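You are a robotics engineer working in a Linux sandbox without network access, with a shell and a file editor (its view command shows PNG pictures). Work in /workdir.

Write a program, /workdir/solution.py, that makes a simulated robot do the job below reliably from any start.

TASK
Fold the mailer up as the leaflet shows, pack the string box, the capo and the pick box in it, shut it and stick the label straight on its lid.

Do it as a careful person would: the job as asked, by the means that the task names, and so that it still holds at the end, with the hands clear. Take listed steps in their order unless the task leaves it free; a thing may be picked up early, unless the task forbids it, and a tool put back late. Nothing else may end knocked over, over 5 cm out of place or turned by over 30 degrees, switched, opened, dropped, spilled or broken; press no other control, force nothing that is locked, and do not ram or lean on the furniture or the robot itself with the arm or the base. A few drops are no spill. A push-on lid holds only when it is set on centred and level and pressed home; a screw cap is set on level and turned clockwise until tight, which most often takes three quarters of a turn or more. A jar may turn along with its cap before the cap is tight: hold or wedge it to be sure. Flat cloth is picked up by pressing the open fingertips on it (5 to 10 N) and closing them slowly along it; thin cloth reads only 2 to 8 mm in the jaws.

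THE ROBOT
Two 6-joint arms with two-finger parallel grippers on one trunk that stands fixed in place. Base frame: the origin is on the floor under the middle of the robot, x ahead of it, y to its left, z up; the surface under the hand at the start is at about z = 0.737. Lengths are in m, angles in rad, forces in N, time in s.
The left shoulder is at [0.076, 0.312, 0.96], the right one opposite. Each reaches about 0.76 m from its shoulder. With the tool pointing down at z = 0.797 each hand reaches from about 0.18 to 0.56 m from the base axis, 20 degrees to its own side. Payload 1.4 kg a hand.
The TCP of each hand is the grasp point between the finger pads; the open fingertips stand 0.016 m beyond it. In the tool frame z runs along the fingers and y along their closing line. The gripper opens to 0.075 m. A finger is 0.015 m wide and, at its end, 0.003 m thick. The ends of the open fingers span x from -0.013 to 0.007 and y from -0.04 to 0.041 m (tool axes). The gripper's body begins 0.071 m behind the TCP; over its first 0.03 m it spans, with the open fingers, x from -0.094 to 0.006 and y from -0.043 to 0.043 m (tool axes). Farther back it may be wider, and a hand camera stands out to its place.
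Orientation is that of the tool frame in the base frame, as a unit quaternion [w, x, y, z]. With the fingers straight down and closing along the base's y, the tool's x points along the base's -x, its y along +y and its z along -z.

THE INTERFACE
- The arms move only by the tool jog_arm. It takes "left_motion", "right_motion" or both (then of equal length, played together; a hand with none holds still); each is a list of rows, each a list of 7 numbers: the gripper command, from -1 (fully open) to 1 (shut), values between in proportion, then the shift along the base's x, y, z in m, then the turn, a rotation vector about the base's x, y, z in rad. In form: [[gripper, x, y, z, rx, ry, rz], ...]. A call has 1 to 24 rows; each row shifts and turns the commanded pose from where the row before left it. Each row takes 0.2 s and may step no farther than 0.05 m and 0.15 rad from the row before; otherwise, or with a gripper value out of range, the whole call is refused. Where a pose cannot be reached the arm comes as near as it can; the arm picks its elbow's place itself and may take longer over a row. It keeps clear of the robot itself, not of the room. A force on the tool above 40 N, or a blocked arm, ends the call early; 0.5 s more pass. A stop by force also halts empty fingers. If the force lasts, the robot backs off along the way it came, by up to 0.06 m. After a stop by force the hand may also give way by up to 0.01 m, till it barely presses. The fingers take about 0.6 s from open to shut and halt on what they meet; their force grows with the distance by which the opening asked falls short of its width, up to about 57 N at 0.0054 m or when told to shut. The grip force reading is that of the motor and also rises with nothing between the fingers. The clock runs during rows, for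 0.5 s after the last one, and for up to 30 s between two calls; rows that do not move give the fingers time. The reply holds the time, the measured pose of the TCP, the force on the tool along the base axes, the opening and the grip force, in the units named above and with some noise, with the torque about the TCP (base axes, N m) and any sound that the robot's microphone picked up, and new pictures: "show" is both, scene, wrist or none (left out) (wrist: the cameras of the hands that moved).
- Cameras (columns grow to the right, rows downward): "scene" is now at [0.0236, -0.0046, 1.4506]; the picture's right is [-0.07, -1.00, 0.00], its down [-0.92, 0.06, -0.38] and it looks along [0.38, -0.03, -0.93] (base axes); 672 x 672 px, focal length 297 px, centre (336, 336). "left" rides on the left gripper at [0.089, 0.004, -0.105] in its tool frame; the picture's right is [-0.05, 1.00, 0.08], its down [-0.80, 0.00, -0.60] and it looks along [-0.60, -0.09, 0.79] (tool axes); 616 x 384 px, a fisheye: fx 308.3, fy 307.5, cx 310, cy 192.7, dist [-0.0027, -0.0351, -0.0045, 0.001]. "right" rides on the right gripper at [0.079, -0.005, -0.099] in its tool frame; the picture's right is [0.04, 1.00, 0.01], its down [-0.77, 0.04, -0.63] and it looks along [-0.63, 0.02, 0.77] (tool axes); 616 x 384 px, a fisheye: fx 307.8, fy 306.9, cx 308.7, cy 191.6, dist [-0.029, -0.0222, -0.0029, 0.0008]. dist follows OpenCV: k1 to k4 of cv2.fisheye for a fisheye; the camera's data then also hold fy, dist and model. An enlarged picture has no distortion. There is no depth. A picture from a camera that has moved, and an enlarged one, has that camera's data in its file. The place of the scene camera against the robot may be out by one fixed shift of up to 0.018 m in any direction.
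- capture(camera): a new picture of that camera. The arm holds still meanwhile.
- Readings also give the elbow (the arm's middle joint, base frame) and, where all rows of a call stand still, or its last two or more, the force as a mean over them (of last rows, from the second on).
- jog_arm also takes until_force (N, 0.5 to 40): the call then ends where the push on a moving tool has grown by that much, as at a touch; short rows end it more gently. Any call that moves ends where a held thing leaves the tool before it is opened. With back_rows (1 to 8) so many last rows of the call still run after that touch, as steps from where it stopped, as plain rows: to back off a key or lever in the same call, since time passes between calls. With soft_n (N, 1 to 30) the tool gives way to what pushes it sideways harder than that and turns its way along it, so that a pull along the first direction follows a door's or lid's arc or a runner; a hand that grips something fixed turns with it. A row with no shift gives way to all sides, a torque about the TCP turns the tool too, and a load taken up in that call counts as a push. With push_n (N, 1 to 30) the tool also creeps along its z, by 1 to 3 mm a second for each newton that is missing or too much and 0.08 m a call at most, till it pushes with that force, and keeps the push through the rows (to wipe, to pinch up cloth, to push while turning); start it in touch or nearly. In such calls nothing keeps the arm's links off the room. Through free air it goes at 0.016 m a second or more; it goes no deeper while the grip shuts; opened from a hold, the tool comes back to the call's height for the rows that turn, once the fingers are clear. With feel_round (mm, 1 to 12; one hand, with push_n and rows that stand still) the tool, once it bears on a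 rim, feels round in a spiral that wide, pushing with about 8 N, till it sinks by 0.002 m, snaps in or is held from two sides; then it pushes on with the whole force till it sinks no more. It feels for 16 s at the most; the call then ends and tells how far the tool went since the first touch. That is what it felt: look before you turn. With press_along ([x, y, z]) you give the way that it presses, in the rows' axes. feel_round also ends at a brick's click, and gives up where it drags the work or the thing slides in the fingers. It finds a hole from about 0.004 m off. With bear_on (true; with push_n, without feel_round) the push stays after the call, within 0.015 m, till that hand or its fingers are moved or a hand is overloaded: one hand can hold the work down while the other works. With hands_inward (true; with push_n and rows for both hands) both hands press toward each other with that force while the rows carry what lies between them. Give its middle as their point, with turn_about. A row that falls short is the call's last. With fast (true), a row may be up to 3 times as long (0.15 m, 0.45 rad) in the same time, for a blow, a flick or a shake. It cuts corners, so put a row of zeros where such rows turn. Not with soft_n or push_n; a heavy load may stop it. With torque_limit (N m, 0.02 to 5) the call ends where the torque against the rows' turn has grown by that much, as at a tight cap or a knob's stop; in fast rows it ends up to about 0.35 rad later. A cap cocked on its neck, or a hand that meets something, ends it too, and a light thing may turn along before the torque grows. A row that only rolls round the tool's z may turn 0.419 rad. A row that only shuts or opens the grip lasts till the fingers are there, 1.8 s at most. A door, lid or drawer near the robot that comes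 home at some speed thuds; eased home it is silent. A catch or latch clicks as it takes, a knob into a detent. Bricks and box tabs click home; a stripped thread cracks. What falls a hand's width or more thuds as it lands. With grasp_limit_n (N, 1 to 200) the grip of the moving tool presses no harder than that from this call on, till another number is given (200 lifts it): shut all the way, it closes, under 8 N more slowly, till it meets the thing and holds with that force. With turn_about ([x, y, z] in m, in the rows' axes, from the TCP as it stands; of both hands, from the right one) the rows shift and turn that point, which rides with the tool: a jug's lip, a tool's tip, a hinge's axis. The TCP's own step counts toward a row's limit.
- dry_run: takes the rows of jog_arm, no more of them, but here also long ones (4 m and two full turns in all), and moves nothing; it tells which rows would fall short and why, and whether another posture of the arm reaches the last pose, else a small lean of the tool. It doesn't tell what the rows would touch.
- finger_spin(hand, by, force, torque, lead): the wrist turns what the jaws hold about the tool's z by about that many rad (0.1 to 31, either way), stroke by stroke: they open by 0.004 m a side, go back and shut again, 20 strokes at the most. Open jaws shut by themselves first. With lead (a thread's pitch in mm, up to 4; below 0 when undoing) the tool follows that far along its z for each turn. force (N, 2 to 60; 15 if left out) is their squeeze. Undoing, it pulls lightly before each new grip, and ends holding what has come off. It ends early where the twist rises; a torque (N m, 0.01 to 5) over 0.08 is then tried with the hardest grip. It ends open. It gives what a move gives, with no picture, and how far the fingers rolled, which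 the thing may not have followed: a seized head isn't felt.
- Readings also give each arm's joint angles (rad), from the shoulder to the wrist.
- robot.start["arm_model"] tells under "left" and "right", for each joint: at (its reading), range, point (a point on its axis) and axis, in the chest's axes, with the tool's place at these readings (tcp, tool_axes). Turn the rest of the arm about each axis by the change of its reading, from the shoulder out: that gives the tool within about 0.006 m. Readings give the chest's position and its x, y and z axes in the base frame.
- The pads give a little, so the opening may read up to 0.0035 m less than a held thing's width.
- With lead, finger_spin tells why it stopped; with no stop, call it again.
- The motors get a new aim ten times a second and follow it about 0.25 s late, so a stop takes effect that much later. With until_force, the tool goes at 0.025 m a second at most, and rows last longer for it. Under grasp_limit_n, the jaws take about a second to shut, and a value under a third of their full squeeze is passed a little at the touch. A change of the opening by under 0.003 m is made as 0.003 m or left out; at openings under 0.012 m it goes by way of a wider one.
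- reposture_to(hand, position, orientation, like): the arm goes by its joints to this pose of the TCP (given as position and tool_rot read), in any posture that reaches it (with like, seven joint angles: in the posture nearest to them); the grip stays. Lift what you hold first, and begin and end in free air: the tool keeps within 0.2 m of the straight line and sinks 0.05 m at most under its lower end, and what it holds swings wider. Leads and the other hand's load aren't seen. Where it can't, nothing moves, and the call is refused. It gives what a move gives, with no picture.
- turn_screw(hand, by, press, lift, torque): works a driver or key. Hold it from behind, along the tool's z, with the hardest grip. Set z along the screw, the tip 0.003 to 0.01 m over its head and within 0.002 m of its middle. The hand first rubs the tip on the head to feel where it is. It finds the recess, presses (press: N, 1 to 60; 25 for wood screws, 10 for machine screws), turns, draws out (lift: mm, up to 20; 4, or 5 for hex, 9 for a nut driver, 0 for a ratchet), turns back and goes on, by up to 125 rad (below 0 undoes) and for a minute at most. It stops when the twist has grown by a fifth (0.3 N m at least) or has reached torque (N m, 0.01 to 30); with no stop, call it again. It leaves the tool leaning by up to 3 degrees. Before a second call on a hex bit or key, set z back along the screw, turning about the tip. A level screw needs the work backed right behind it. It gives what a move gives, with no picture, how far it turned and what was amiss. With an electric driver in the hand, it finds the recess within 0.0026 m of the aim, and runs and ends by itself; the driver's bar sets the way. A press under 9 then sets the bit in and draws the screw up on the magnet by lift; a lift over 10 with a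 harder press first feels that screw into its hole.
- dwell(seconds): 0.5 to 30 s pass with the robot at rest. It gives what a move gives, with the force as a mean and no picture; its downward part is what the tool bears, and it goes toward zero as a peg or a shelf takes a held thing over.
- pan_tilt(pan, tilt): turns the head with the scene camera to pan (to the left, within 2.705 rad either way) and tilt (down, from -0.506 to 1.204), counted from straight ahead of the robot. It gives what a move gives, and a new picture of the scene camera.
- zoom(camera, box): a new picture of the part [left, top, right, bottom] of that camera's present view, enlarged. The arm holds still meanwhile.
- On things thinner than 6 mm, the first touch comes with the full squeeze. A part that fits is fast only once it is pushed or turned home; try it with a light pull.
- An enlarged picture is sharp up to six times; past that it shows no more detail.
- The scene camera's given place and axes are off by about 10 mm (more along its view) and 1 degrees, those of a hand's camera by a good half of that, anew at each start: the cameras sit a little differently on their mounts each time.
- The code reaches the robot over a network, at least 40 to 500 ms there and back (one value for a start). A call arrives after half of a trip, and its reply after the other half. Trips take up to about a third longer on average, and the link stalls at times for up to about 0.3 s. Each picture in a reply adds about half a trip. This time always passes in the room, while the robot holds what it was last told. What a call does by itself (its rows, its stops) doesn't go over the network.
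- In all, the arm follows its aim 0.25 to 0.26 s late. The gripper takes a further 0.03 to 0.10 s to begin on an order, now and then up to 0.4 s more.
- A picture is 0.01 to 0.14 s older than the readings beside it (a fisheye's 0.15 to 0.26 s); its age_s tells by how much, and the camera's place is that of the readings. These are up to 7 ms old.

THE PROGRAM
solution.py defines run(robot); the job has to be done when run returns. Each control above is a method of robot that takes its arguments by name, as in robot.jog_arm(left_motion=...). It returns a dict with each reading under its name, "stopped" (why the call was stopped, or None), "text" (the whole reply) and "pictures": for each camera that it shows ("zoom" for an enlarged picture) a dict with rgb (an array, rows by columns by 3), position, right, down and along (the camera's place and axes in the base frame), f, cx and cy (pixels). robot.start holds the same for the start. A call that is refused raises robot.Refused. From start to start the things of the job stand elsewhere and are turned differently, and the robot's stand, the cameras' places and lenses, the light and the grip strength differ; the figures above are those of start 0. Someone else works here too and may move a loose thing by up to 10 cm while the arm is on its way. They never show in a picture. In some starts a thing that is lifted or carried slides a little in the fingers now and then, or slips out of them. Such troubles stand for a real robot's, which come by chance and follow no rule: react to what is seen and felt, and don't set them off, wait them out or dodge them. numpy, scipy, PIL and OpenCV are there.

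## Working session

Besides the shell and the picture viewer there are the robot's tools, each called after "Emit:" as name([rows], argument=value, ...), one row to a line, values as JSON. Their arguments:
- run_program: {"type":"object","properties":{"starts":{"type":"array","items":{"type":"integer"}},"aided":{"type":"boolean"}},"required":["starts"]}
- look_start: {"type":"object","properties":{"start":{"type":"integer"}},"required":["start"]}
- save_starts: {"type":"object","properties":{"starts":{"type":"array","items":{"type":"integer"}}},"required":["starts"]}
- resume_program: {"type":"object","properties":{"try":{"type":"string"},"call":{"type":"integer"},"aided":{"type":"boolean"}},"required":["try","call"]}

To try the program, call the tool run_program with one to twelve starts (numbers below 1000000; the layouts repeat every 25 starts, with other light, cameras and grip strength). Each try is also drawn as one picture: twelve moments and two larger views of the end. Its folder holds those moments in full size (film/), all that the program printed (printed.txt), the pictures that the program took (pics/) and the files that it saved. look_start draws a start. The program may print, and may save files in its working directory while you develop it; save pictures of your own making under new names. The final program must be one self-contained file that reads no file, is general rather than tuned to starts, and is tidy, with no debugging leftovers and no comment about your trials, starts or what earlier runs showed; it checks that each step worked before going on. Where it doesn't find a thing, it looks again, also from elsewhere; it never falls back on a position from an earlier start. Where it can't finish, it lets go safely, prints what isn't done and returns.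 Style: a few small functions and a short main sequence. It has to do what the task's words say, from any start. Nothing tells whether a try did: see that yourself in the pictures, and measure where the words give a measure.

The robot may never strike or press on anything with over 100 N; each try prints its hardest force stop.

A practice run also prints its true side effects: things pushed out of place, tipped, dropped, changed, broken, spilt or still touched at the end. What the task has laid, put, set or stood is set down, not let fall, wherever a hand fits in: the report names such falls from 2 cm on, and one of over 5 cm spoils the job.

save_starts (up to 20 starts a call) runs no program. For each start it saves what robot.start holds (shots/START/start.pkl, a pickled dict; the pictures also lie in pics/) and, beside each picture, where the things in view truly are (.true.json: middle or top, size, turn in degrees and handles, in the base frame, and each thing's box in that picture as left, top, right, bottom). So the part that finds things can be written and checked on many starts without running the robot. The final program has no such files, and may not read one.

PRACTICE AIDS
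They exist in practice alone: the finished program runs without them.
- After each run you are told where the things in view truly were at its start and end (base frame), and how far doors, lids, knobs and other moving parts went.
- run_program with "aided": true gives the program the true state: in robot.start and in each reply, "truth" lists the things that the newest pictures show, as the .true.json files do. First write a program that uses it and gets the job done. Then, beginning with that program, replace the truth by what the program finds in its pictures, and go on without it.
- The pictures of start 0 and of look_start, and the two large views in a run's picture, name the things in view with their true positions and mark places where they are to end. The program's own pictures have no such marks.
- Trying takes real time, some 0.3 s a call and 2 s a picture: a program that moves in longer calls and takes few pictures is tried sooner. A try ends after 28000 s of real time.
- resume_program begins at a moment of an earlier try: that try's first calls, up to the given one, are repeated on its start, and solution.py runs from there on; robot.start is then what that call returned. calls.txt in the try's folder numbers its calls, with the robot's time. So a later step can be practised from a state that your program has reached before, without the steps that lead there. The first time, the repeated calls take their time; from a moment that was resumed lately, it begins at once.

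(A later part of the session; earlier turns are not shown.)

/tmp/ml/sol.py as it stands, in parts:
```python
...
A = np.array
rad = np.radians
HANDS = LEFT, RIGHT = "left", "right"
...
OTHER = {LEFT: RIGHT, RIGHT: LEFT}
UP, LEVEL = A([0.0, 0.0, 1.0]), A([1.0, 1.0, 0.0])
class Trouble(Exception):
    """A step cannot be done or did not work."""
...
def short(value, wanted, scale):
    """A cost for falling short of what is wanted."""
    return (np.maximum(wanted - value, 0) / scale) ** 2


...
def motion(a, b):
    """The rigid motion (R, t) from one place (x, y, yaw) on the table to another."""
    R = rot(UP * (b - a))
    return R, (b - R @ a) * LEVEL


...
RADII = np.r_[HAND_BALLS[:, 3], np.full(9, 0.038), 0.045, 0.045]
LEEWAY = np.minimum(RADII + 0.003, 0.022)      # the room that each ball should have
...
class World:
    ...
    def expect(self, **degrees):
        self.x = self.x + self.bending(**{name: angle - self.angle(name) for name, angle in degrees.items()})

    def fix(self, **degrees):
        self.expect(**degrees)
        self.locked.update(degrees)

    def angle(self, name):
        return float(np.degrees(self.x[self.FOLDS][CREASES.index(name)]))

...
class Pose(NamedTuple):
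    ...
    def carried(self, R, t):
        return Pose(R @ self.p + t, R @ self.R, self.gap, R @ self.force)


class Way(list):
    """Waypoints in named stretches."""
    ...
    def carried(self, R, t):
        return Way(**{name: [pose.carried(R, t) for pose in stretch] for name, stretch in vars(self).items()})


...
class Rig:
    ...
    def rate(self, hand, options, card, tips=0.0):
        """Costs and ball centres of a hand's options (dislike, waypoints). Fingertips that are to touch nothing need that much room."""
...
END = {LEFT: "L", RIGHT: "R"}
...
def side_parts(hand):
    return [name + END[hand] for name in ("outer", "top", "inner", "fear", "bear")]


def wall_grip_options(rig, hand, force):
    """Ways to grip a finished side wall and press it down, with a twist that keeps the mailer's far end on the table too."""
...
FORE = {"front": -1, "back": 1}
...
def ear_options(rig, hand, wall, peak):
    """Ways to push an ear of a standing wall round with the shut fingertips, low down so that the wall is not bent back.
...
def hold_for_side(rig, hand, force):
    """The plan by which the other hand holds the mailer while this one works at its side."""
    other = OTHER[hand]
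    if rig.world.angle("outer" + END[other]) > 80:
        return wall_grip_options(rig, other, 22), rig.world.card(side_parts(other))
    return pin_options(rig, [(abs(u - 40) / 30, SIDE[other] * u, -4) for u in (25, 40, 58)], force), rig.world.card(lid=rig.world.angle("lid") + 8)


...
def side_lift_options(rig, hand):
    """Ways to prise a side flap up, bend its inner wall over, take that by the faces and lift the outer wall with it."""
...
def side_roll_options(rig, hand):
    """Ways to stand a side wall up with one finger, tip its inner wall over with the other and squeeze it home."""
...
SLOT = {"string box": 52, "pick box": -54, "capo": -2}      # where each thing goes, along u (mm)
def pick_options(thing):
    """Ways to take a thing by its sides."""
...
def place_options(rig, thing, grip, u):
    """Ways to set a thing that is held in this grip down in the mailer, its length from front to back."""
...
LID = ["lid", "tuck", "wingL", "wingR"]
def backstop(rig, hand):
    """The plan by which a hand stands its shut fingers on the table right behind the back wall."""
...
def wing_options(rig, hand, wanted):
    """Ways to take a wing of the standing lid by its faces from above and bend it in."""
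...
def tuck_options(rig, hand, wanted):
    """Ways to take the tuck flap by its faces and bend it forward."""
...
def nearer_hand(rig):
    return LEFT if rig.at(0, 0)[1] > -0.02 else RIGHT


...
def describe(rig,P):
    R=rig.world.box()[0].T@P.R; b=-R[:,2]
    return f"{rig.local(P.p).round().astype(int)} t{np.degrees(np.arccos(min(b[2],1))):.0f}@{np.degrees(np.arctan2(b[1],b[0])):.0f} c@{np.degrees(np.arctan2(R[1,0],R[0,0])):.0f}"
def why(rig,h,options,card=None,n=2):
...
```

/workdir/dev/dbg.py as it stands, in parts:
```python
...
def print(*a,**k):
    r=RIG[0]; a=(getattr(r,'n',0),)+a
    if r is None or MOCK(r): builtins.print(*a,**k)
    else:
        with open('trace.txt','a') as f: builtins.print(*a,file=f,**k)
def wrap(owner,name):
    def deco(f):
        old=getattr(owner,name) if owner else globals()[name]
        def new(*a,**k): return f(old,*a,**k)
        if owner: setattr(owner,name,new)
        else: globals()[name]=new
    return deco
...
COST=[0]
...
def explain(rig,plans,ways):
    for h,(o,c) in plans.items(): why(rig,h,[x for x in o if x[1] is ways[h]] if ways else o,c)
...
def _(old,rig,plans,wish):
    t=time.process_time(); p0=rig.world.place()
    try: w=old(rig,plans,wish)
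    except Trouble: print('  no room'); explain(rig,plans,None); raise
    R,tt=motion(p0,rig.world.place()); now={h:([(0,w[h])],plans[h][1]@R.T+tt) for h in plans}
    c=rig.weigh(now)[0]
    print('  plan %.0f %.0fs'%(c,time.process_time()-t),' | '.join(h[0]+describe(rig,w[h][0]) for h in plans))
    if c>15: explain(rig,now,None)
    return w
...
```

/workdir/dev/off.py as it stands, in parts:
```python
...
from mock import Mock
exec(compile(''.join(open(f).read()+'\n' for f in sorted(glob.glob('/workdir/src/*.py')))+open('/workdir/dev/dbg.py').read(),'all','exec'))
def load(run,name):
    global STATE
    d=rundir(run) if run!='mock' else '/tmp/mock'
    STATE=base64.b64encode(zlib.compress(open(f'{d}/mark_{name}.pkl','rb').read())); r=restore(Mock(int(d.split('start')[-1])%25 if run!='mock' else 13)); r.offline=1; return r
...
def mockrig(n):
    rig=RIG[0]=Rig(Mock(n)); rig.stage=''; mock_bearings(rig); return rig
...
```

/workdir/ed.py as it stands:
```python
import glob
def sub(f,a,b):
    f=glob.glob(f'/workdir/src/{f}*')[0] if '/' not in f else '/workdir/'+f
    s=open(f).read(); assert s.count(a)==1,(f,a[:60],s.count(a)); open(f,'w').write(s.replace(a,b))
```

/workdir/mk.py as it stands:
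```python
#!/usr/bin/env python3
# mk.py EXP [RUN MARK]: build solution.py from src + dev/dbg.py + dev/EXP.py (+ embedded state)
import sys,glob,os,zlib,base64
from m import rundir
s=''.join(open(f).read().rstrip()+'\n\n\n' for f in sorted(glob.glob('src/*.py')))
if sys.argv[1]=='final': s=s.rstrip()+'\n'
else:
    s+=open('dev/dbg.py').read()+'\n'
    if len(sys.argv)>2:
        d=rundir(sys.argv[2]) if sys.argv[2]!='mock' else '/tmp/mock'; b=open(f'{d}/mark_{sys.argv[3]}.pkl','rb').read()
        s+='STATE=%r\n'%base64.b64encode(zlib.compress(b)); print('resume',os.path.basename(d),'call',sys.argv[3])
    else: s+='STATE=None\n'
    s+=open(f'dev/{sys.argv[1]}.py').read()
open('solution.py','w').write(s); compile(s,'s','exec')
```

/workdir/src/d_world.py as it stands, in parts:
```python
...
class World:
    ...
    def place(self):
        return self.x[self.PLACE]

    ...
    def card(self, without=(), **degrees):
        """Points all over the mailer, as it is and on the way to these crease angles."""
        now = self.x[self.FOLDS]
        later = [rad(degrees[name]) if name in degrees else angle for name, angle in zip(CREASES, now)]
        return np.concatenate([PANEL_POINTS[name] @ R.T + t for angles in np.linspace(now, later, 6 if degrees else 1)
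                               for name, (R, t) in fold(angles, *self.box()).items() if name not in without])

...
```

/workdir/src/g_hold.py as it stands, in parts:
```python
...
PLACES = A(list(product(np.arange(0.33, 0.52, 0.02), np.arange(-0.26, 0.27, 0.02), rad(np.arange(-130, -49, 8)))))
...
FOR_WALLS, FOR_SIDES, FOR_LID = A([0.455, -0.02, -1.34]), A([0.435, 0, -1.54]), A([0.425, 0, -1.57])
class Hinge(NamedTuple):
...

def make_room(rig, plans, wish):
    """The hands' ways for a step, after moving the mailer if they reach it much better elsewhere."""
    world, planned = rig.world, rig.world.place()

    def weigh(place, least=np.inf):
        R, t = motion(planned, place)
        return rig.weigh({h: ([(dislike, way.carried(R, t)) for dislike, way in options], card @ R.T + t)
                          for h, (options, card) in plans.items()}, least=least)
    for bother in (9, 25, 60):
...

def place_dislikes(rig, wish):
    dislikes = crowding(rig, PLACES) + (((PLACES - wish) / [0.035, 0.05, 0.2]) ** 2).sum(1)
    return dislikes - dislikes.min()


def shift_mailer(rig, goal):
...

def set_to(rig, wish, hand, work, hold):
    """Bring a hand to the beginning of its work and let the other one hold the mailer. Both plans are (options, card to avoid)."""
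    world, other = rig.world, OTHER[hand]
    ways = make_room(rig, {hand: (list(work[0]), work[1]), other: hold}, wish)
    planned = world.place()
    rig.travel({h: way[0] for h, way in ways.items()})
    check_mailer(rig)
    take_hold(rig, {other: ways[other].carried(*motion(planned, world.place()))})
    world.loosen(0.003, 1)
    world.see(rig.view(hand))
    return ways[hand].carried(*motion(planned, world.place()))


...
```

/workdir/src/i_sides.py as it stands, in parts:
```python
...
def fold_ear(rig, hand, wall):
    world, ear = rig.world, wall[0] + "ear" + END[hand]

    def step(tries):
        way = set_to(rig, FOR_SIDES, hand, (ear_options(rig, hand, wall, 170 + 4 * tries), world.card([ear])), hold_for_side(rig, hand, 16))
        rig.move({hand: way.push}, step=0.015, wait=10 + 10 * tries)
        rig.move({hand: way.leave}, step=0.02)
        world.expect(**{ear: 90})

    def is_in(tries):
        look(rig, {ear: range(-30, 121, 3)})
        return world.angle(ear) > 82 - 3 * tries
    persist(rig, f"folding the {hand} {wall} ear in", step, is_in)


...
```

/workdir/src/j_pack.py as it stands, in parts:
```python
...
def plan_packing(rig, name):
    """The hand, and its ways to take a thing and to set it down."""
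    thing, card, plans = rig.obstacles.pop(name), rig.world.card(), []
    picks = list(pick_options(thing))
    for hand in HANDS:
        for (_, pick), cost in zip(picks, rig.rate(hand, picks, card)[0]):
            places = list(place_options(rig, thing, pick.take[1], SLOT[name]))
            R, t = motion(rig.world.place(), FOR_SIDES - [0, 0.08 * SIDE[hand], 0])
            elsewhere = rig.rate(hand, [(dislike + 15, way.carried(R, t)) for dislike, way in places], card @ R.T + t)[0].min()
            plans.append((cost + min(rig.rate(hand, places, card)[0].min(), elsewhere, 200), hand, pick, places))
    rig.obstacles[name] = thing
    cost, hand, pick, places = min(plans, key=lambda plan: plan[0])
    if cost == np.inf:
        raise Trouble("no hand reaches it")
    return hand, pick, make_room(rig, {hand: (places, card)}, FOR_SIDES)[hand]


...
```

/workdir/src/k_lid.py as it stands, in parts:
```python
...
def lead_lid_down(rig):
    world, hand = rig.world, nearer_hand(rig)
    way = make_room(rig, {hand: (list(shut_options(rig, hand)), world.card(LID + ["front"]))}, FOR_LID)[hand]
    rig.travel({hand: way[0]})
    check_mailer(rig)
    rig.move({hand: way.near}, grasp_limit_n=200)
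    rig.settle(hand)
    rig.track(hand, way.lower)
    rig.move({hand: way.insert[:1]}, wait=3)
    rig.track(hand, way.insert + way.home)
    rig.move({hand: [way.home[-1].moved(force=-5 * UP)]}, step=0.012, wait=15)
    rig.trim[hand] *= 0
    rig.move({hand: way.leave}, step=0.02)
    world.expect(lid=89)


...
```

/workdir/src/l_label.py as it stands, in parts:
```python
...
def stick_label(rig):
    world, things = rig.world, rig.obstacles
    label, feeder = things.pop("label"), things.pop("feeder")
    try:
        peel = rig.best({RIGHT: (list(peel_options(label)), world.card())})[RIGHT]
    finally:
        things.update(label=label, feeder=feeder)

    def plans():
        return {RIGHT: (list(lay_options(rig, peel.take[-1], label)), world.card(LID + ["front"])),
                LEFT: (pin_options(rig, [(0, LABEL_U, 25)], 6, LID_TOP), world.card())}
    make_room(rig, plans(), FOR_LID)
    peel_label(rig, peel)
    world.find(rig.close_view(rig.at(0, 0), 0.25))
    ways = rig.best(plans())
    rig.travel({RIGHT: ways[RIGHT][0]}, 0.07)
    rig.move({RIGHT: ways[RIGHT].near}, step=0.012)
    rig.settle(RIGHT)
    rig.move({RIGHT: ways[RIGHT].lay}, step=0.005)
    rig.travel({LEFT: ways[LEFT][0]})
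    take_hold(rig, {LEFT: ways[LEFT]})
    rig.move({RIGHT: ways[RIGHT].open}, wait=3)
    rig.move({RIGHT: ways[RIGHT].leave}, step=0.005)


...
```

```bash
cd /workdir && cat > /tmp/e1.py <<'EOF'
import re
from ed import sub
s=open('src/g_hold.py').read()
a=s.index('def make_room'); b=s.index('def place_dislikes')
s=s[:a]+'''def better_place(rig, plan, wish, least):
    """The place for the mailer, if there is one, where the hands' plans cost least and less than this."""
    world, here, goal = rig.world, rig.world.x.copy(), None
    dislikes = place_dislikes(rig, wish)
    order = dislikes.copy()
    for _ in range(30):
        k = order.argmin()
        if order[k] >= least:
            break
        world.x[world.PLACE] = PLACES[k]
        cost = dislikes[k] + rig.weigh(plan(), least=least - dislikes[k])[0]
        least, goal = (cost, PLACES[k]) if cost < least else (least, goal)
        order += 6 * np.exp(-(((PLACES - PLACES[k]) / [0.03, 0.045, 0.2]) ** 2).sum(1))
        order[k] = np.inf
    world.x = here
    return goal


def make_room(rig, plan, wish):
    """The hands' ways for a step, after moving the mailer if they reach it much better elsewhere."""
    least, ways = rig.weigh(plan())
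    for bother in (10, 25, 60):
        goal = better_place(rig, plan, wish, least - bother) if least > bother else None
        if goal is None:
            break
        shift_mailer(rig, goal)
        least, ways = rig.weigh(plan())
    if not ways:
        raise Trouble("there is no room for the arms to do it")
    return ways


'''+s[b:]
s=s.replace('''def set_to(rig, wish, hand, work, hold):
    """Bring a hand to the beginning of its work and let the other one hold the mailer. Both plans are (options, card to avoid)."""
    world, other = rig.world, OTHER[hand]
    ways = make_room(rig, {hand: (list(work[0]), work[1]), other: hold}, wish)
''','''def set_to(rig, wish, hand, plans):
    """Bring a hand to the beginning of its work and let the other one hold the mailer. plans gives (options, card to avoid) for each."""
    world, other = rig.world, OTHER[hand]
    ways = make_room(rig, lambda: {h: (list(options), card) for h, (options, card) in zip((hand, other), plans())}, wish)
''')
open('src/g_hold.py','w').write(s)
for f in ('h_walls','i_sides','k_lid'):
    s=open(f'src/{f}.py').read(); out=''; i=0
    for m in re.finditer(r'set_to\(rig, FOR_\w+, \w+, ',s):
        j=m.end(); d=1; k=j
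        while d: d+={'(':1,')':-1}.get(s[k],0); k+=1
        body=s[j:k-1]
        if '\n' in body:
            col=j-s.rfind('\n',0,j)-1+9; body=re.sub(r'\n +','\n'+' '*col,body)
        out+=s[i:j]+'lambda: ('+body+'))'; i=k
    open(f'src/{f}.py','w').write(out+s[i:])
sub('j_','make_room(rig, {hand: (places, card)}, FOR_SIDES)[hand]','make_room(rig, lambda: {hand: (list(place_options(rig, thing, pick.take[1], SLOT[name])), rig.world.card())}, FOR_SIDES)[hand]')
sub('j_','200), hand, pick, places))','200), hand, pick))')
sub('j_','cost, hand, pick, places = min','cost, hand, pick = min')
sub('k_','make_room(rig, {hand: (list(shut','make_room(rig, lambda: {hand: (list(shut')
sub('l_','make_room(rig, plans(), FOR_LID)','make_room(rig, plans, FOR_LID)')
sub('dev/dbg.py','''    t=time.process_time(); p0=rig.world.place()
    try: w=old(rig,plans,wish)
    except Trouble: print('  no room'); explain(rig,plans,None); raise
    R,tt=motion(p0,rig.world.place()); now={h:([(0,w[h])],plans[h][1]@R.T+tt) for h in plans}
''','''    t=time.process_time(); last=[]
    def plan():
        p=plans(); last.append((rig.world.place().copy(),p)); return p
    try: w=old(rig,plan,wish)
    except Trouble: print('  no room'); explain(rig,plans(),None); raise
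    plans=[p for pl,p in last if np.allclose(pl,rig.world.place())][-1]; now={h:([(0,w[h])],plans[h][1]) for h in plans}
''')
EOF
python3 /tmp/e1.py 2>&1 || PYTHONPATH=/workdir python3 /tmp/e1.py; grep -n -A1 "set_to(" src/*.py | cut -c1-190 | head -40; grep -n "def place" -A3 src/d_world.py; pgrep -f dev/mock.py | wc -l; ls /tmp/ml | wc -l
```

```text
src/g_hold.py:235:def set_to(rig, wish, hand, plans):
src/g_hold.py-236-    """Bring a hand to the beginning of its work and let the other one hold the mailer. plans gives (options, card to avoid) for each."""
--
src/h_walls.py:69:    way = set_to(rig, FOR_WALLS, LEFT, lambda: ((tip_options(rig, wall), world.card([ear, wall, "outerL"])),
src/h_walls.py-70-                                                (pin_options(rig, spots, 12), world.card(**{wall: 54}))))
--
src/h_walls.py:96:    way = set_to(rig, FOR_WALLS, LEFT, lambda: ((front_options(rig), world.card(["front", "fearL", "fearR"])),
src/h_walls.py-97-                                                (pin_options(rig, spots, 18), world.card(front=145))))
--
src/h_walls.py:126:    way = set_to(rig, FOR_WALLS, LEFT, lambda: ((lid_raise_options(rig), world.card(["back", "lid", "tuck", "wingL", "bearL"])),
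src/h_walls.py-127-                                                (pin_options(rig, spots, 14), world.card(back=106))))
--
src/h_walls.py:150:    way = set_to(rig, FOR_WALLS, LEFT, lambda: ((lid_over_options(rig), world.card(["back", "lid", "tuck", "wingL", "wingR", "bearL", "bearR"])),
src/h_walls.py-151-                                                (pin_options(rig, spots, 24), world.card(back=145))))
--
src/i_sides.py:35:        way = set_to(rig, FOR_SIDES, hand, lambda: ((ear_options(rig, hand, wall, 170 + 4 * tries), world.card([ear])), hold_for_side(rig, hand, 16)))
src/i_sides.py-36-        rig.move({hand: way.push}, step=0.015, wait=10 + 10 * tries)
--
src/i_sides.py:69:    way = set_to(rig, FOR_SIDES, hand, lambda: ((side_lift_options(rig, hand), world.card(flap)), hold_for_side(rig, hand, 18)))
src/i_sides.py-70-    if way.prise:
--
src/i_sides.py:114:    way = set_to(rig, FOR_SIDES, hand, lambda: ((side_roll_options(rig, hand), world.card(flap)), hold_for_side(rig, hand, 18)))
src/i_sides.py-115-    rig.heard("click")
--
src/k_lid.py:47:        way = set_to(rig, FOR_LID, hand, lambda: ((options(rig, hand, peak + 6 * tries), world.card(LID)), backstop(rig, OTHER[hand])))
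src/k_lid.py-48-        pinch(rig, hand, way.pinch, 0.02)
--
src/k_lid.py:78:    way = set_to(rig, FOR_LID, hand, lambda: ((crease_options(rig, hand), world.card(LID)), backstop(rig, OTHER[hand])))
src/k_lid.py-79-    rig.move({hand: way.near})
80:    def place(self):
81-        return self.x[self.PLACE]
82-
83-    def panels(self, x=None):
5
26
```

```bash
cd /workdir && pkill -f allmock; pkill xargs; pkill -f dev/mock.py; cat > /tmp/cm.py <<'EOF'
exec(open('/workdir/dev/off.py').read())
print=builtins.print
rig=load('102_start3',564); w=rig.world
for k in ('tray','leaflet','label','feeder'): rig.obstacles.pop(k)
x0=w.x.copy()
def C(hand,o,card,hold): return rig.weigh({hand:(list(o),card),**({OTHER[hand]:hold} if hold else {})})[0]
for yaw in (-98,-90,-82):
   for x in (.36,.39,.42):
    row=[]
    for y in (-.06,-.03,0,.03,.06):
        w.x=x0.copy(); w.x[w.PLACE]=x,y,rad(yaw); c=[]
        for hand in (RIGHT,LEFT):
            c.append(C(hand,wing_options(rig,hand,154),w.card(LID),backstop(rig,OTHER[hand]))); w.expect(**{'wing'+END[hand]:87})
        h=nearer_hand(rig); c.append(C(h,tuck_options(rig,h,105),w.card(LID),backstop(rig,OTHER[h])))
        row.append('/'.join('%.0f'%v for v in c))
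    print(yaw,x,' | '.join(row))
for hand in (RIGHT,LEFT):
  w.x=x0.copy(); w.x[w.PLACE]=.4,0,rad(-90)
  if hand==LEFT: w.expect(wingR=87)
  why(rig,hand,list(wing_options(rig,hand,154)),w.card(LID),3); why(rig,OTHER[hand],*backstop(rig,OTHER[hand]),2)
print(RADII,LEEWAY)
EOF
time python3 /tmp/cm.py
```

```text
-98 0.36 10/9/10 | 13/7/10 | 14/5/11 | 16/5/10 | 19/5/10
-98 0.39 20/10/13 | 21/7/14 | 23/5/11 | 20/5/10 | 21/5/10
-98 0.42 inf/12/inf | inf/9/inf | inf/5/11 | inf/5/11 | inf/5/11
-90 0.36 7/12/10 | 8/10/10 | 10/9/11 | 11/7/10 | 13/6/10
-90 0.39 6/13/10 | 7/9/11 | 8/7/11 | 10/6/11 | 13/5/11
-90 0.42 10/18/14 | 8/13/13 | 10/10/12 | 13/7/12 | 17/7/13
-82 0.36 6/17/10 | 6/15/10 | 6/13/10 | 8/12/10 | 9/9/10
-82 0.39 6/19/10 | 6/15/10 | 6/14/13 | 7/13/14 | 10/12/14
-82 0.42 6/inf/10 | 6/20/11 | 6/21/22 | 8/inf/inf | 11/inf/inf
   why r 2 cost 2.1 d2.0 slack 174@9/5 table 143@6/2 card 86@6/3 | [ 88  26 135] t38@-89 c@-88
   why r 0 cost 3.3 d0.0 slack 73@9/5 table 135@10/26 card 84@6/3 | [ 88  26 135] t46@-89 c@-88
   why r 4 cost 3.8 d3.8 slack 249@9/5 table 144@6/2 card 87@6/3 | [ 88  26 135] t31@-89 c@-88
   why l 15 cost 6.1 d1.8 slack 436@0/3 table 3@2/4 card 7@3/27 | [-48  74  -2] t44@171 c@-94
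   why l 16 cost 7.6 d3.2 slack 450@0/3 table 3@2/4 card 7@3/27 | [-48  74  -2] t44@171 c@-94
   why l 2 cost 2.3 d2.0 slack 174@9/5 table 143@6/3 card 86@6/2 | [-88  26 135] t38@-91 c@-92
   why l 4 cost 3.8 d3.8 slack 250@9/5 table 144@6/3 card 87@6/2 | [-88  26 135] t31@-91 c@-92
   why l 1 cost 4.0 d4.0 slack 246@9/5 table 135@10/26 card 84@10/2 | [-90  27 135] t46@-96 c@-97
   why r 3 cost 5.1 d0.8 slack 458@0/3 table 3@2/5 card 10@2/3 | [38 74 -2] t44@9 c@-86
   why r 15 cost 5.6 d1.8 slack 438@0/3 table 3@2/5 card 10@3/13 | [48 74 -2] t44@9 c@-86
[0. 0. 0. 0. 0. 0. 0. 0. 0. 0. 0. 0. 0. 0. 0. 0. 0. 0. 0. 0. 0. 0. 0. 0. 0. 0. 0. 0. 0. 0. 0. 0. 0. 0. 0. 0. 0. 0. 0.] [0. 0. 0. 0. 0. 0. 0. 0. 0. 0. 0. 0. 0. 0. 0. 0. 0. 0. 0. 0. 0. 0. 0. 0. 0. 0. 0. 0. 0. 0. 0. 0. 0. 0. 0. 0. 0. 0. 0.]
real	0m5.127s
user	0m5.163s
sys	0m0.140s
```

```bash
cd /workdir && python3 - <<'EOF'
from ed import sub
sub('g_','A([0.425, 0, -1.57])','A([0.4, 0, -1.57])')
sub('g_','(10, 25, 60)','(12, 25, 60)')
EOF
./mk.py all && timeout 560 ./allmock 0 11; for i in $(seq 0 11); do echo $i $(grep -c MOVE /tmp/ml/$i.txt) $(grep END /tmp/ml/$i.txt | cut -c1-100) $(awk '/ - /{s=$0} /  plan /{ if ($3>20) print "[" s, $3 "]"}' /tmp/ml/$i.txt | sed 's/[0-9]* - //; s/folding the //; s/ t=[0-9]*//'); done
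```

```text
0 11 506 END ok t=949 real 127 cpu 126 [right back ear in 0 23] [right side wall 0 35]
1 8 478 END ok t=904 real 140 cpu 139 [right back ear in 0 22] [right side wall 0 36]
2 9 484 END ok t=896 real 181 cpu 179 [right back ear in 0 30] [right side wall 0 27]
3 10 495 END ok t=912 real 140 cpu 139 [right back ear in 0 22] [right side wall 0 25]
4 96 894 END FAILED raising the front wall: Trouble('raising the front wall does not work') t=1655 real 1
5 13 522 END ok t=981 real 130 cpu 128 [right back ear in 0 28] [right side wall 0 31]
6 0
7 0
8 12 512 END ok t=953 real 76 cpu 75 [right back ear in 0 46] [right side wall 0 25]
9 11 498 END ok t=910 real 68 cpu 67 [right back ear in 0 48] [right side wall 0 27]
10 0
11 0
```

```bash
cd /workdir && pgrep -fa mock.py | head; head -30 /tmp/ml/4.txt | cut -c1-170; head -12 /tmp/ml/6.txt | cut -c1-170;  head -12 /tmp/ml/7.txt | cut -c1-170; grep -A7 "right back ear" /tmp/ml/9.txt | cut -c1-170; grep "MOVE\|^[0-9]* - " /tmp/ml/9.txt | cut -c1-60 | awk '/MOVE/{print prev; print} {prev=$0}' | uniq
```

```text
2   bearings (0.393 -0.197 -73) err [0 0 0] 
2   table [ 160.  -190.   744.6] leaflet [ 680.  -275.   744.6]
2 - raising the front wall 0 t=2
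2   MOVE to (0.413 -0.197 -66) crowd [0.2 0.  0.  0.  0. ]
2   best 4 l[-126    2   21] t0@-180 c@-107 | r[124  -6  21] t0@-180 c@-167
11   MOVE to (0.413 -0.207 -62) crowd [0. 0. 0. 0. 0.]
11   best 4 l[-126    3   21] t0@-180 c@126 | r[124  -2  21] t0@-180 c@-54
22   MOVE to (0.423 -0.207 -60) crowd [0. 0. 0. 0. 0.]
22   best 5 l[-126    0   21] t0@-180 c@-118 | r[124  -2  21] t0@-180 c@-118
31   MOVE to (0.423 -0.207 -59) crowd [0. 0. 0. 0. 0.]
31   best 5 l[-125    1   21] t0@-180 c@-120 | r[125  -1  21] t0@-180 c@-60
40   MOVE to (0.423 -0.207 -58) crowd [0. 0. 0. 0. 0.]
40   best 5 l[-125    0   21] t0@-180 c@119 | r[125   0  21] t0@-180 c@-121
51   MOVE to (0.423 -0.207 -58) crowd [0. 0. 0. 0. 0.]
51   best 5 l[-125    0   21] t0@-180 c@-122 | r[125   0  21] t0@-180 c@-122
60   MOVE to (0.423 -0.207 -58) crowd [0. 0. 0. 0. 0.]
60   best 5 l[-125    0   21] t0@-180 c@-122 | r[125   0  21] t0@-180 c@-62
69   MOVE to (0.423 -0.207 -58) crowd [0. 0. 0. 0. 0.]
69   best 5 l[-125    0   21] t0@-180 c@-122 | r[125   0  21] t0@-180 c@-62
78   MOVE to (0.423 -0.207 -58) crowd [0. 0. 0. 0. 0.]
78   best 5 l[-125    0   21] t0@-180 c@-122 | r[125   0  21] t0@-180 c@-62
87   MOVE to (0.423 -0.207 -58) crowd [0. 0. 0. 0. 0.]
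87   best 5 l[-125    0   21] t0@-180 c@-122 | r[125   0  21] t0@-180 c@-62
96   MOVE to (0.423 -0.207 -58) crowd [0. 0. 0. 0. 0.]
96   best 5 l[-125    0   21] t0@-180 c@-122 | r[125   0  21] t0@-180 c@-62
105   MOVE to (0.423 -0.207 -58) crowd [0. 0. 0. 0. 0.]
105   best 5 l[-125    0   21] t0@-180 c@-122 | r[125   0  21] t0@-180 c@-62
114   no room
114    why l 40 cost inf d5.8 slack 490@9/3 table 7@12/5 robot -52@11/24 card 18@20/3 | [-136  -87   50] t41@-141 c@104
114    why l 41 cost inf d3.8 slack 490@9/3 table 7@12/5 robot -52@11/24 card 18@20/3 | [-136  -87   50] t41@-141 c@104
148 - folding the right back ear in 0 t=266
148   MOVE to (0.410 0.040 -82) crowd [0. 0. 0. 0. 0.]
148   best 19 l[-117    1   21] t30@-128 c@-94 | r[63  1 21] t30@-128 c@-94
157   plan 48 14s r[137  87  69] t8@-40 c@-118 | l[-40  -4  21] t30@-98 c@-98
157    why r 0 cost 46.8 d0.0 slack 400@0/3 table 1@15/26 card 3@13/13 | [94 19 16] t40@-40 c@-136
157    why l 0 cost 1.3 d0.0 slack 966@1/2 table 9@1/2 card 8@1/3 | [-40  -4   0] t30@-98 c@-98
170 - folding the left side wall 0 t=308
170   plan 15 4s l[-195   -8   25] t10@-127 c@-89 | r[25 -4 21] t30@-68 c@-102
49 - raising the back wall 0 t=70
49   MOVE to (0.430 -0.020 -82) crowd [0. 0. 0. 0. 0.]
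148 - folding the right back ear in 0 t=266
148   MOVE to (0.410 0.040 -82) crowd [0. 0. 0. 0. 0.]
239 - folding the right side wall 1 t=436
239   MOVE to (0.470 0.040 -98) crowd [0. 0. 0. 0. 0.]
284 - packing the pick box 0 t=507
284   MOVE to (0.410 -0.000 -78) crowd [0. 0. 0. 0. 0.]
293   MOVE to (0.410 -0.000 -58) crowd [0. 0. 0. 0. 0.]
330 - folding the lid's right wing 0 t=586
330   MOVE to (0.410 -0.060 -74) crowd [0. 0. 0. 0. 0.]
339   MOVE to (0.410 -0.060 -90) crowd [0. 0. 0. 0. 0.]
362 - folding the lid's left wing 0 t=646
362   MOVE to (0.410 0.010 -90) crowd [0. 0. 0. 0. 0.]
371   MOVE to (0.410 0.060 -90) crowd [0. 0. 0. 0. 0.]
451 - sticking the label on 0 t=797
451   MOVE to (0.450 -0.010 -82) crowd [0. 0. 0. 0. 0.]
460   MOVE to (0.450 -0.040 -74) crowd [0. 0. 0. 0. 0.]
```

```bash
cd /workdir && cat >> dev/dbg.py <<'EOF'
@wrap(None,'better_place')
def _(old,rig,plan,wish,least):
    c=COST[0]; g=old(rig,plan,wish,least)
    if g is not None: print('  here %.0f'%c,'-> goal (%.2f %.2f %.0f)'%(*g[:2],np.degrees(g[2])),'dislike %.0f'%place_dislikes(rig,wish)[np.abs(PLACES-g).sum(1).argmin()])
    return g
EOF
python3 - <<'EOF'
from ed import sub
sub('g_','''    stops = now + A([(x, y, turn / hops) for x, y in product(np.arange(-0.07, 0.075, 0.01), repeat=2)])''','''    stops = now + ((goal - now) * LEVEL + UP * turn) / hops + A([(x, y, 0) for x, y in product(np.arange(-0.04, 0.045, 0.01), repeat=2)])''')
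EOF
./mk.py all; (timeout 300 ./allmock 4 4 &  timeout 300 ./allmock 9 9; wait); grep "here\|END\|plan [0-9][0-9]" /tmp/ml/4.txt | cut -c1-120; grep -v "best\|MOVE" /tmp/ml/9.txt | sed -n '/right side wall 1/,$p' | cut -c1-150; grep -n "LEEWAY\|^RADII" -B1 -A1 src/c_arm.py src/d_world.py; sed -n '/^def hand_blocks/,/^class Arm/p' src/c_arm.py
```

```text
2   here inf -> goal (0.49 -0.10 -58) dislike 6
127   here inf -> goal (0.49 -0.10 -58) dislike 6
262   here inf -> goal (0.49 -0.10 -58) dislike 6
379   here inf -> goal (0.49 -0.10 -58) dislike 6
490   here inf -> goal (0.49 -0.10 -58) dislike 6
601   here inf -> goal (0.49 -0.10 -58) dislike 6
712   here inf -> goal (0.49 -0.10 -58) dislike 6
823   here inf -> goal (0.49 -0.10 -58) dislike 6
934 END FAILED raising the front wall: Trouble('raising the front wall does not work') t=1679 real 196 cpu 195
239 - folding the right side wall 1 t=436
239   here 26 -> goal (0.47 0.04 -98) dislike 2
239    why l 0 cost 2282.0 d1.4 slack 850@0/2 table 29@7/3 robot 12@0/26 card -39@6/38 | [-91  33  19] t26@-98 c@-98
248   plan 8 3s r[131 -32  69] t28@-81 c@-93 | l[-95 -50  73] t26@-90 c@-90
271 - packing the string box 0 t=485
271   plan 4 0s l[52  4 92] t36@-100 c@-85
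284 - packing the pick box 0 t=507
284   here 1323 -> goal (0.41 -0.06 -66) dislike 6
302   plan 11 2s l[-54 -12  92] t28@180 c@180
315 - packing the capo 0 t=562
315   plan 0 0s l[-2  4 90] t35@-90 c@-90
330 - folding the lid's right wing 0 t=587
330   here inf -> goal (0.39 -0.06 -90) dislike 2
330    why l 0 cost 65.8 d0.0 slack 773@0/3 table 30@7/3 robot 1@0/26 card -4@9/23 | [-102  -13   19] t20@-102 c@-102
339   plan 7 2s r[148  64 176] t40@1 c@-1 | l[-118  109   19] t44@171 c@-94
353 - folding the lid's left wing 0 t=636
353   here inf -> goal (0.41 0.06 -90) dislike 1
371   plan 6 2s l[-148   64  176] t40@179 c@-179 | r[128 109  19] t52@9 c@-85
385 - folding the lid's tuck flap 0 t=698
385   plan 6 1s l[  0  66 251] t30@178 c@1 | r[128 109  19] t52@9 c@-85
399 - shutting the lid 0 t=726
399   plan 6 0s l[ 40  97 261] t35@-167 c@174 | r[128 109  19] t52@9 c@-85
421 - shutting the lid 1 t=759
421   plan 0 0s l[-45  24 211] t35@167 c@-174
442 - sticking the label on 0 t=787
442   here 20 -> goal (0.45 0.04 -82) dislike 3
451   plan 1 2s r[ 17 -11 179] t50@-90 c@-0 | l[17 25 75] t30@142 c@-4
482 END ok t=889 real 143 cpu 142
mock calls 482 t 889.1000000000004
src/c_arm.py-13-BALL_SPREAD = np.sign(HAND_BALLS[:, 1]) * np.r_[np.full(len(FINGER_BALLS), 0.5), np.full(10, 0.22)]
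src/c_arm.py:14:RADII = np.r_[HAND_BALLS[:, 3], np.full(9, 0.038), 0.045, 0.045]
src/c_arm.py:15:LEEWAY = np.minimum(RADII + 0.003, 0.022)      # the room that each ball should have
src/c_arm.py-16-
```

```bash
cd /workdir && python3 - <<'EOF'
from ed import sub
sub('g_','np.linalg.norm((goal - now) * LEVEL) / 0.1))','np.linalg.norm((goal - now) * LEVEL) / 0.14))')
sub('g_','return short(room, 0.025, 0.008) + short(','return short(room, 0.025, 0.006) + short(room, 0.006, 0.0007) + short(')
sub('g_','[0.035, 0.05, 0.2]','[0.03, 0.035, 0.16]')
sub('g_','''def move_mailer(rig, goal):''','''def carry_options(rig, hand, motions):
    """Ways for a hand to take the mailer along by a finished side wall."""
    grips, card = wall_grip_options(rig, hand, 0.5), rig.world.card(side_parts(hand))
    costs = [rig.rate(hand, [(dislike, way.carried(R, t)) for dislike, way in grips], card @ R.T + t)[0] for R, t in motions]
    return [(cost, Way(hold=way, draw=[way[-1].carried(*m) for m in motions[1:]], leave=way.carried(*motions[-1])[-2::-1]))
            for cost, (_, way) in zip(np.max(costs, 0), grips)]


def move_mailer(rig, goal):''')
sub('g_','''        plans = [{h: ([(dislike, Way(hold=way, draw=[way[-1].carried(*m) for m in motions[1:]], leave=way.carried(*motions[-1])[-2::-1]))
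                       for dislike, way in wall_grip_options(rig, h, 0.5)], world.card(side_parts(h)))}
                 for h in HANDS if world.angle("outer" + END[h]) > 80]
''','''        plans = [{h: (carry_options(rig, h, motions), [-UP])} for h in HANDS if world.angle("outer" + END[h]) > 80]
''')
EOF
cat > /tmp/cm.py <<'EOF'
exec(open('/workdir/dev/off.py').read())
print=builtins.print
rig=mockrig(9); w=rig.world
for k in list(rig.obstacles):
    if k!='robot': rig.obstacles.pop(k)
w.expect(front=83,back=82)
x0=w.x.copy()
def C(hand,o,card,hold): return rig.weigh({hand:(list(o),card),**({OTHER[hand]:hold} if hold else {})})[0]
for yaw in eval(sys.argv[1]):
   for x in (.40,.43,.46):
    row=[]
    for y in (-.04,0,.04):
        w.x=x0.copy(); w.x[w.PLACE]=x,y,rad(yaw); c=[]
        for hand,wall in product(HANDS,FORE):
            ear=wall[0]+'ear'+END[hand]
            c.append(C(hand,ear_options(rig,hand,wall,170),w.card([ear]),hold_for_side(rig,hand,16))); w.expect(**{ear:92})
        for hand in HANDS:
            f=side_parts(hand)
            c.append(C(hand,side_lift_options(rig,hand),w.card(f[:3]),hold_for_side(rig,hand,18))); w.expect(**dict(zip(f,(30,66,0))))
            c.append(C(hand,side_roll_options(rig,hand),w.card(f),hold_for_side(rig,hand,18))); w.expect(**dict(zip(f,(90,84,96))))
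        row.append('/'.join('%.0f'%v for v in c))
    print(yaw,x,' | '.join(row))
EOF
export OMP_NUM_THREADS=1 OPENBLAS_NUM_THREADS=1; (python3 /tmp/cm.py "(-98,-90)" > /tmp/c1 2>&1 & python3 /tmp/cm.py "(-82,)" > /tmp/c2 2>&1; wait); cat /tmp/c1 /tmp/c2; sed -n 1,16p src/c_arm.py; grep -n "def hand_blocks" -A14 src/*.py | cut -d- -f3- 
```

```text
-98 0.4 7/18/7/32/10/14/10/8 | 7/18/11/29/10/13/11/8 | 5/19/9/29/10/14/10/8
-98 0.43 5/20/8/32/10/13/7/5 | 5/21/6/32/10/13/7/4 | 5/21/8/29/10/13/7/3
-98 0.46 4/23/8/33/10/12/7/3 | 5/24/7/33/10/12/7/3 | 5/24/10/30/10/13/7/3
-90 0.4 4/13/3/22/11/13/8/9 | 5/13/5/22/11/13/8/10 | 3/14/9/22/10/13/8/9
-90 0.43 5/14/7/22/10/13/7/4 | 6/15/8/22/10/13/7/5 | 4/14/9/22/10/13/7/5
-90 0.46 6/14/7/24/10/13/7/3 | 4/15/8/23/10/13/7/3 | 3/16/8/23/10/13/7/3
-82 0.4 4/16/6/27/15/12/8/7 | 4/16/9/24/15/12/8/9 | 5/16/9/24/15/13/8/9
-82 0.43 4/16/5/28/12/11/7/4 | 4/16/6/28/12/11/7/4 | 6/16/9/26/11/11/7/4
-82 0.46 4/17/5/32/11/11/7/4 | 5/17/5/32/11/11/7/3 | 6/17/7/30/11/11/7/3
# ---------------------------------------------------------------- arms and cameras

JOINTS = [0, 1, 3, 4, 5, 6]
TIP = A([-0.002, 0.0, 0.016])          # between the fingertips, from the TCP in tool axes
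STIFFNESS = A([70, 70, 70, 11, 11, 11])    # of the joints, N m per rad
SAG = rad([0, 0.05, 0.08, 0.55, 0.5, 0])   # how far the joints give, per N m
# Balls that cover a hand: x, y, z from the fingertips and radius (mm). The first two are the fingertips.
FINGER_BALLS = [(x, s * y, z, r) for x, y, z, r in (
    (0, 1, -4, 4), (1, 3, -17, 5), (-13, 3, -18, 5), (-1, 6, -34, 8), (-17, 6, -34, 7), (-31, 6, -36, 7),
    (-5, 10, -57, 12), (-28, 10, -57, 12), (-51, 10, -59, 12)) for s in (1, -1)]
HAND_BALLS = A(FINGER_BALLS + [(x, y, -94, 22) for x in (-11, -42, -73) for y in (-27, 27)] + [
    (-42, 0, -135, 34), (-42, 0, -180, 34), (91, 0, -130, 26), (40, 0, -138, 10)]) / 1000
BALL_SPREAD = np.sign(HAND_BALLS[:, 1]) * np.r_[np.full(len(FINGER_BALLS), 0.5), np.full(10, 0.22)]
RADII = np.r_[HAND_BALLS[:, 3], np.full(9, 0.038), 0.045, 0.045]
LEEWAY = np.minimum(RADII + 0.003, 0.022)      # the room that each ball should have

src/d_world.py:3:def hand_blocks(gap):
    """Corners of the convex blocks that make up a hand, from the point between the fingertips (m)."""
    def block(*slices):
        return A([(x, y, z) for z, xs, ys in slices for x in xs for y in ys]) / 1000
    g = gap * 500
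    return [block((0, (-6, 7), (s * g, s * (g + 2.5))), (-20, (-21, 7), (s * g, s * (g + 6))),
                  (-72, (-80, 7), (s * g, s * (g + 26))), (-87, (-90, 7), (s * g, s * (g + 26)))) for s in (1, -1)] + [
        block((-85, (-93, 9), (-max(45, g + 28), max(45, g + 28))), (-112, (-93, 9), (-45, 45))),
        block((-112, (-75, -9), (-33, 33)), (-215, (-75, -9), (-33, 33))),
        block((-140, (-12, -10), (-7, 7)), (-152, (-12, -10), (-7, 7)), (-120, (85, 87), (-7, 7)), (-135, (95, 97), (-7, 7))),
        block((-108, (70, 112), (-22, 22)), (-152, (70, 112), (-22, 22)))]


HAND_CORNERS, CORNER_SPREAD = (np.concatenate(hand_blocks(gap))[np.r_[8:16, 24:64]] for gap in (0, 0.075))
CORNER_SPREAD = (CORNER_SPREAD - HAND_CORNERS) / 0.075
```

```bash
cd /workdir && grep -n "carry_options" src/g_hold.py | head -3; ./mk.py all; (timeout 400 ./allmock 4 4 &  timeout 400 ./allmock 9 9; wait); for i in 4 9; do grep "here\|END" /tmp/ml/$i.txt | cut -c1-120; done; grep -v "best\|MOVE" /tmp/ml/9.txt | sed -n '/left back ear/,/packing/p' | cut -c1-150
```

```text
148:def carry_options(rig, hand, motions):
161:        plans = [{h: (carry_options(rig, h, motions), [-UP])} for h in HANDS if world.angle("outer" + END[h]) > 80]
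2   here inf -> goal (0.39 -0.18 -98) dislike 9
60   here inf -> goal (0.41 -0.18 -74) dislike 0
162   here 84 -> goal (0.33 -0.08 -66) dislike 0
189   here inf -> goal (0.45 -0.20 -90) dislike 9
257   here inf -> goal (0.43 -0.08 -90) dislike 0
355   here 24 -> goal (0.39 -0.08 -90) dislike 0
378   here inf -> goal (0.33 -0.06 -106) dislike 8
459   here inf -> goal (0.43 -0.08 -90) dislike 1
498 END ok t=956 real 137 cpu 136
49   here 17 -> goal (0.43 -0.02 -82) dislike 0
148   here 70 -> goal (0.39 0.04 -90) dislike 4
239   here 32 -> goal (0.47 0.04 -98) dislike 4
284   here 1323 -> goal (0.45 -0.02 -66) dislike 6
293   here 406 -> goal (0.45 -0.02 -66) dislike 6
330   here inf -> goal (0.39 -0.04 -90) dislike 2
453 END ok t=838 real 130 cpu 129
122 - folding the left back ear in 0 t=215
122   plan 14 14s l[-166   88   62] t32@160 c@-82 | r[40 -4 21] t43@-38 c@-105
135 - folding the right front ear in 0 t=241
135   plan 4 2s r[ 130 -109   61] t32@-100 c@-180 | l[-40  -4  21] t30@-98 c@-98
148 - folding the right back ear in 0 t=267
148   here 70 -> goal (0.39 0.04 -90) dislike 4
148    why l 0 cost 3.3 d3.3 slack 654@7/2 table 8@7/2 card 8@7/2 | [-157   -7    3] t30@-128 c@-94
148    why r 0 cost 85.6 d6.7 slack 433@8/2 table -16@1/26 robot 19@7/37 card -7@5/6 | [ 92 -24   3] t55@-38 c@7
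157   plan 22 66s r[163  97  61] t32@20 c@-87 | l[-40  -4  21] t30@-90 c@-90
157    why r 0 cost 21.5 d0.0 slack 237@0/3 table 8@15/22 feeder 17@1/22 card 2@15/10 | [94 19 16] t48@-40 c@-130
157    why l 0 cost 0.6 d0.0 slack 911@1/2 table 9@1/2 card 8@1/3 | [-40  -4   0] t30@-90 c@-90
170 - folding the left side wall 0 t=310
170   plan 14 3s l[-195   -8   25] t10@-127 c@-89 | r[40 -4 21] t30@-60 c@-60
193 - folding the left side wall 1 t=358
193   plan 15 3s l[-131  -32   69] t28@-99 c@-87 | r[58 -4 21] t30@-60 c@-60
216 - folding the right side wall 0 t=391
216   plan 33 6s r[195  -8  25] t10@-53 c@-91 | l[-95 -36  73] t26@-90 c@-90
216    why r 0 cost 24.5 d0.0 slack 493@15/2 table 8@2/3 card 6@7/23 | [147  -8  50] t36@-64 c@-101
216    why l 0 cost 7.2 d0.0 slack 781@0/2 table 29@3/3 robot 4@0/26 card 21@1/38 | [-95 -10  19] t26@-90 c@-90
239 - folding the right side wall 1 t=440
239   here 32 -> goal (0.47 0.04 -98) dislike 4
248   plan 8 3s r[131 -32  69] t28@-81 c@-93 | l[-95 -50  73] t26@-90 c@-90
271 - packing the string box 0 t=489
```

```bash
cd /workdir && cat > /tmp/pk.py <<'EOF'
exec(open('/workdir/dev/off.py').read())
print=builtins.print
for n in eval(sys.argv[1]):
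  rig=mockrig(n); w=rig.world
  w.fix(front=89,back=89,**{k+e:a for e in 'LR' for k,a in dict(outer=90,top=84,inner=96,fear=90,bear=90).items()})
  w.x[w.PLACE]=PLACES[place_dislikes(rig,A([.445,0,-1.57])).argmin()]; out=[]
  for name in SLOT:
    thing,card=rig.obstacles.pop(name),w.card(); picks=list(pick_options(thing)); res=[]
    for hand in HANDS:
        for (_,pick),cost in zip(picks,rig.rate(hand,picks,card)[0]):
            if cost<200:
                places=list(place_options(rig,thing,pick.take[1],SLOT[name])); c=rig.rate(hand,places,card)[0]
                res.append((cost+c.min(),cost,c.min(),hand[0],describe(rig,places[c.argmin()][1][0]).split('] ')[1]))
    r=min(res) if res else (0,np.inf,np.inf,'',''); out.append('%.0f+%.0f %s %s'%r[1:])
  print(n,'%.2f %.2f'%tuple(w.place()[:2]),' | '.join(out))
print(thing.half*2000)
EOF
export OMP_NUM_THREADS=1 OPENBLAS_NUM_THREADS=1; (python3 /tmp/pk.py "range(13)" > /tmp/c1 2>&1 & python3 /tmp/pk.py "range(13,25)" > /tmp/c2 2>&1; wait); cat /tmp/c1 /tmp/c2; grep -n "^ITEMS" -A3 src/*.py
```

```text
0 0.45 -0.00 7+3 l t26@-104 c@-87 | 6+4 l t26@-75 c@-93 | 8+0 l t35@-90 c@-90
1 0.45 -0.00 8+4 l t36@-100 c@-85 | 6+4 l t26@-75 c@-93 | 8+0 l t35@-90 c@-90
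2 0.45 -0.00 12+4 l t36@-100 c@-85 | 11+4 l t26@-75 c@-93 | 13+0 l t35@-90 c@-90
3 0.43 -0.00 12+3 l t26@-104 c@-87 | 11+3 l t26@-75 c@-93 | 12+0 l t35@-90 c@-90
4 0.45 -0.08 6+3 l t26@-104 c@-87 | 6+3 l t26@-75 c@-93 | 6+1 l t25@-89 c@-90
5 0.45 -0.00 6+3 l t26@-104 c@-87 | 12+4 l t26@-75 c@-93 | 7+0 l t35@-90 c@-90
6 0.45 -0.00 7+3 l t26@-104 c@-87 | 23+3 l t36@-80 c@-95 | 23+0 l t35@-90 c@-90
7 0.45 -0.00 5+3 l t26@-104 c@-87 | 6+3 l t26@-75 c@-93 | 6+0 l t35@-90 c@-90
8 0.45 -0.00 12+3 l t26@-104 c@-87 | 12+3 l t26@-75 c@-93 | 13+0 l t35@-90 c@-90
9 0.45 -0.00 8+4 l t36@-100 c@-85 | 10+887 l t28@180 c@180 | 8+0 l t35@-90 c@-90
10 0.45 -0.00 6+3 l t26@-104 c@-87 | 22+4 l t26@-75 c@-93 | 10+2 l t25@-89 c@-90
11 0.45 -0.00 7+3 l t26@-104 c@-87 | 12+3 l t26@-75 c@-93 | 7+2 l t25@-89 c@-90
12 0.45 -0.00 10+3 l t26@-104 c@-87 | 10+3 l t26@-75 c@-93 | 12+0 l t35@-90 c@-90
[70. 40. 23.]
13 0.45 -0.00 11+3 l t26@-104 c@-87 | 12+4 l t26@-75 c@-93 | 13+0 l t35@-90 c@-90
14 0.45 -0.00 7+4 l t36@-100 c@-85 | 6+4 l t26@-75 c@-93 | 8+0 l t35@-90 c@-90
15 0.45 -0.00 13+4 l t36@-100 c@-85 | 11+4 l t26@-75 c@-93 | 13+0 l t35@-90 c@-90
16 0.45 -0.00 12+4 l t36@-100 c@-85 | 11+4 l t26@-75 c@-93 | 12+0 l t35@-90 c@-90
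17 0.45 -0.00 11+3 l t26@-104 c@-87 | 11+3 l t26@-75 c@-93 | 12+0 l t35@-90 c@-90
18 0.45 -0.00 8+3 l t26@-104 c@-87 | 11+886 l t28@180 c@180 | 14+0 l t35@-90 c@-90
19 0.45 0.04 11+3 l t26@-104 c@-87 | 13+3 l t26@-75 c@-93 | 13+0 l t35@-90 c@-90
20 0.45 -0.00 8+4 l t36@-100 c@-85 | 24+4 l t36@-80 c@-95 | 8+0 l t35@-90 c@-90
21 0.45 -0.00 12+4 l t36@-100 c@-85 | 15+889 l t28@180 c@180 | 13+0 l t35@-90 c@-90
22 0.43 -0.00 6+3 l t26@-104 c@-87 | 7+4 l t36@-80 c@-95 | 13+0 l t35@-90 c@-90
23 0.45 -0.04 6+3 l t26@-104 c@-87 | 6+3 l t26@-75 c@-93 | 8+0 l t35@-90 c@-90
24 0.45 -0.00 7+4 l t36@-100 c@-85 | 6+4 l t26@-75 c@-93 | 6+0 l t35@-90 c@-90
[72. 41. 22.]
src/f_find.py:6:ITEMS = {"string box": ((0.086, 0.043, 0.020), [(1, -1, 0), (0.6, 0, -0.6)]),
src/f_find.py-7-         "pick box": ((0.055, 0.038, 0.020), [(-1, 1, 0), (0, 1, -1)]),
src/f_find.py-8-         "capo": ((0.070, 0.040, 0.022), [(-1, 0, 1), (0, -1, 1)])}
src/f_find.py-9-NAME_FIELD = A([0.885, 0.455])      # the share of their length and width that the white field on top takes up
```

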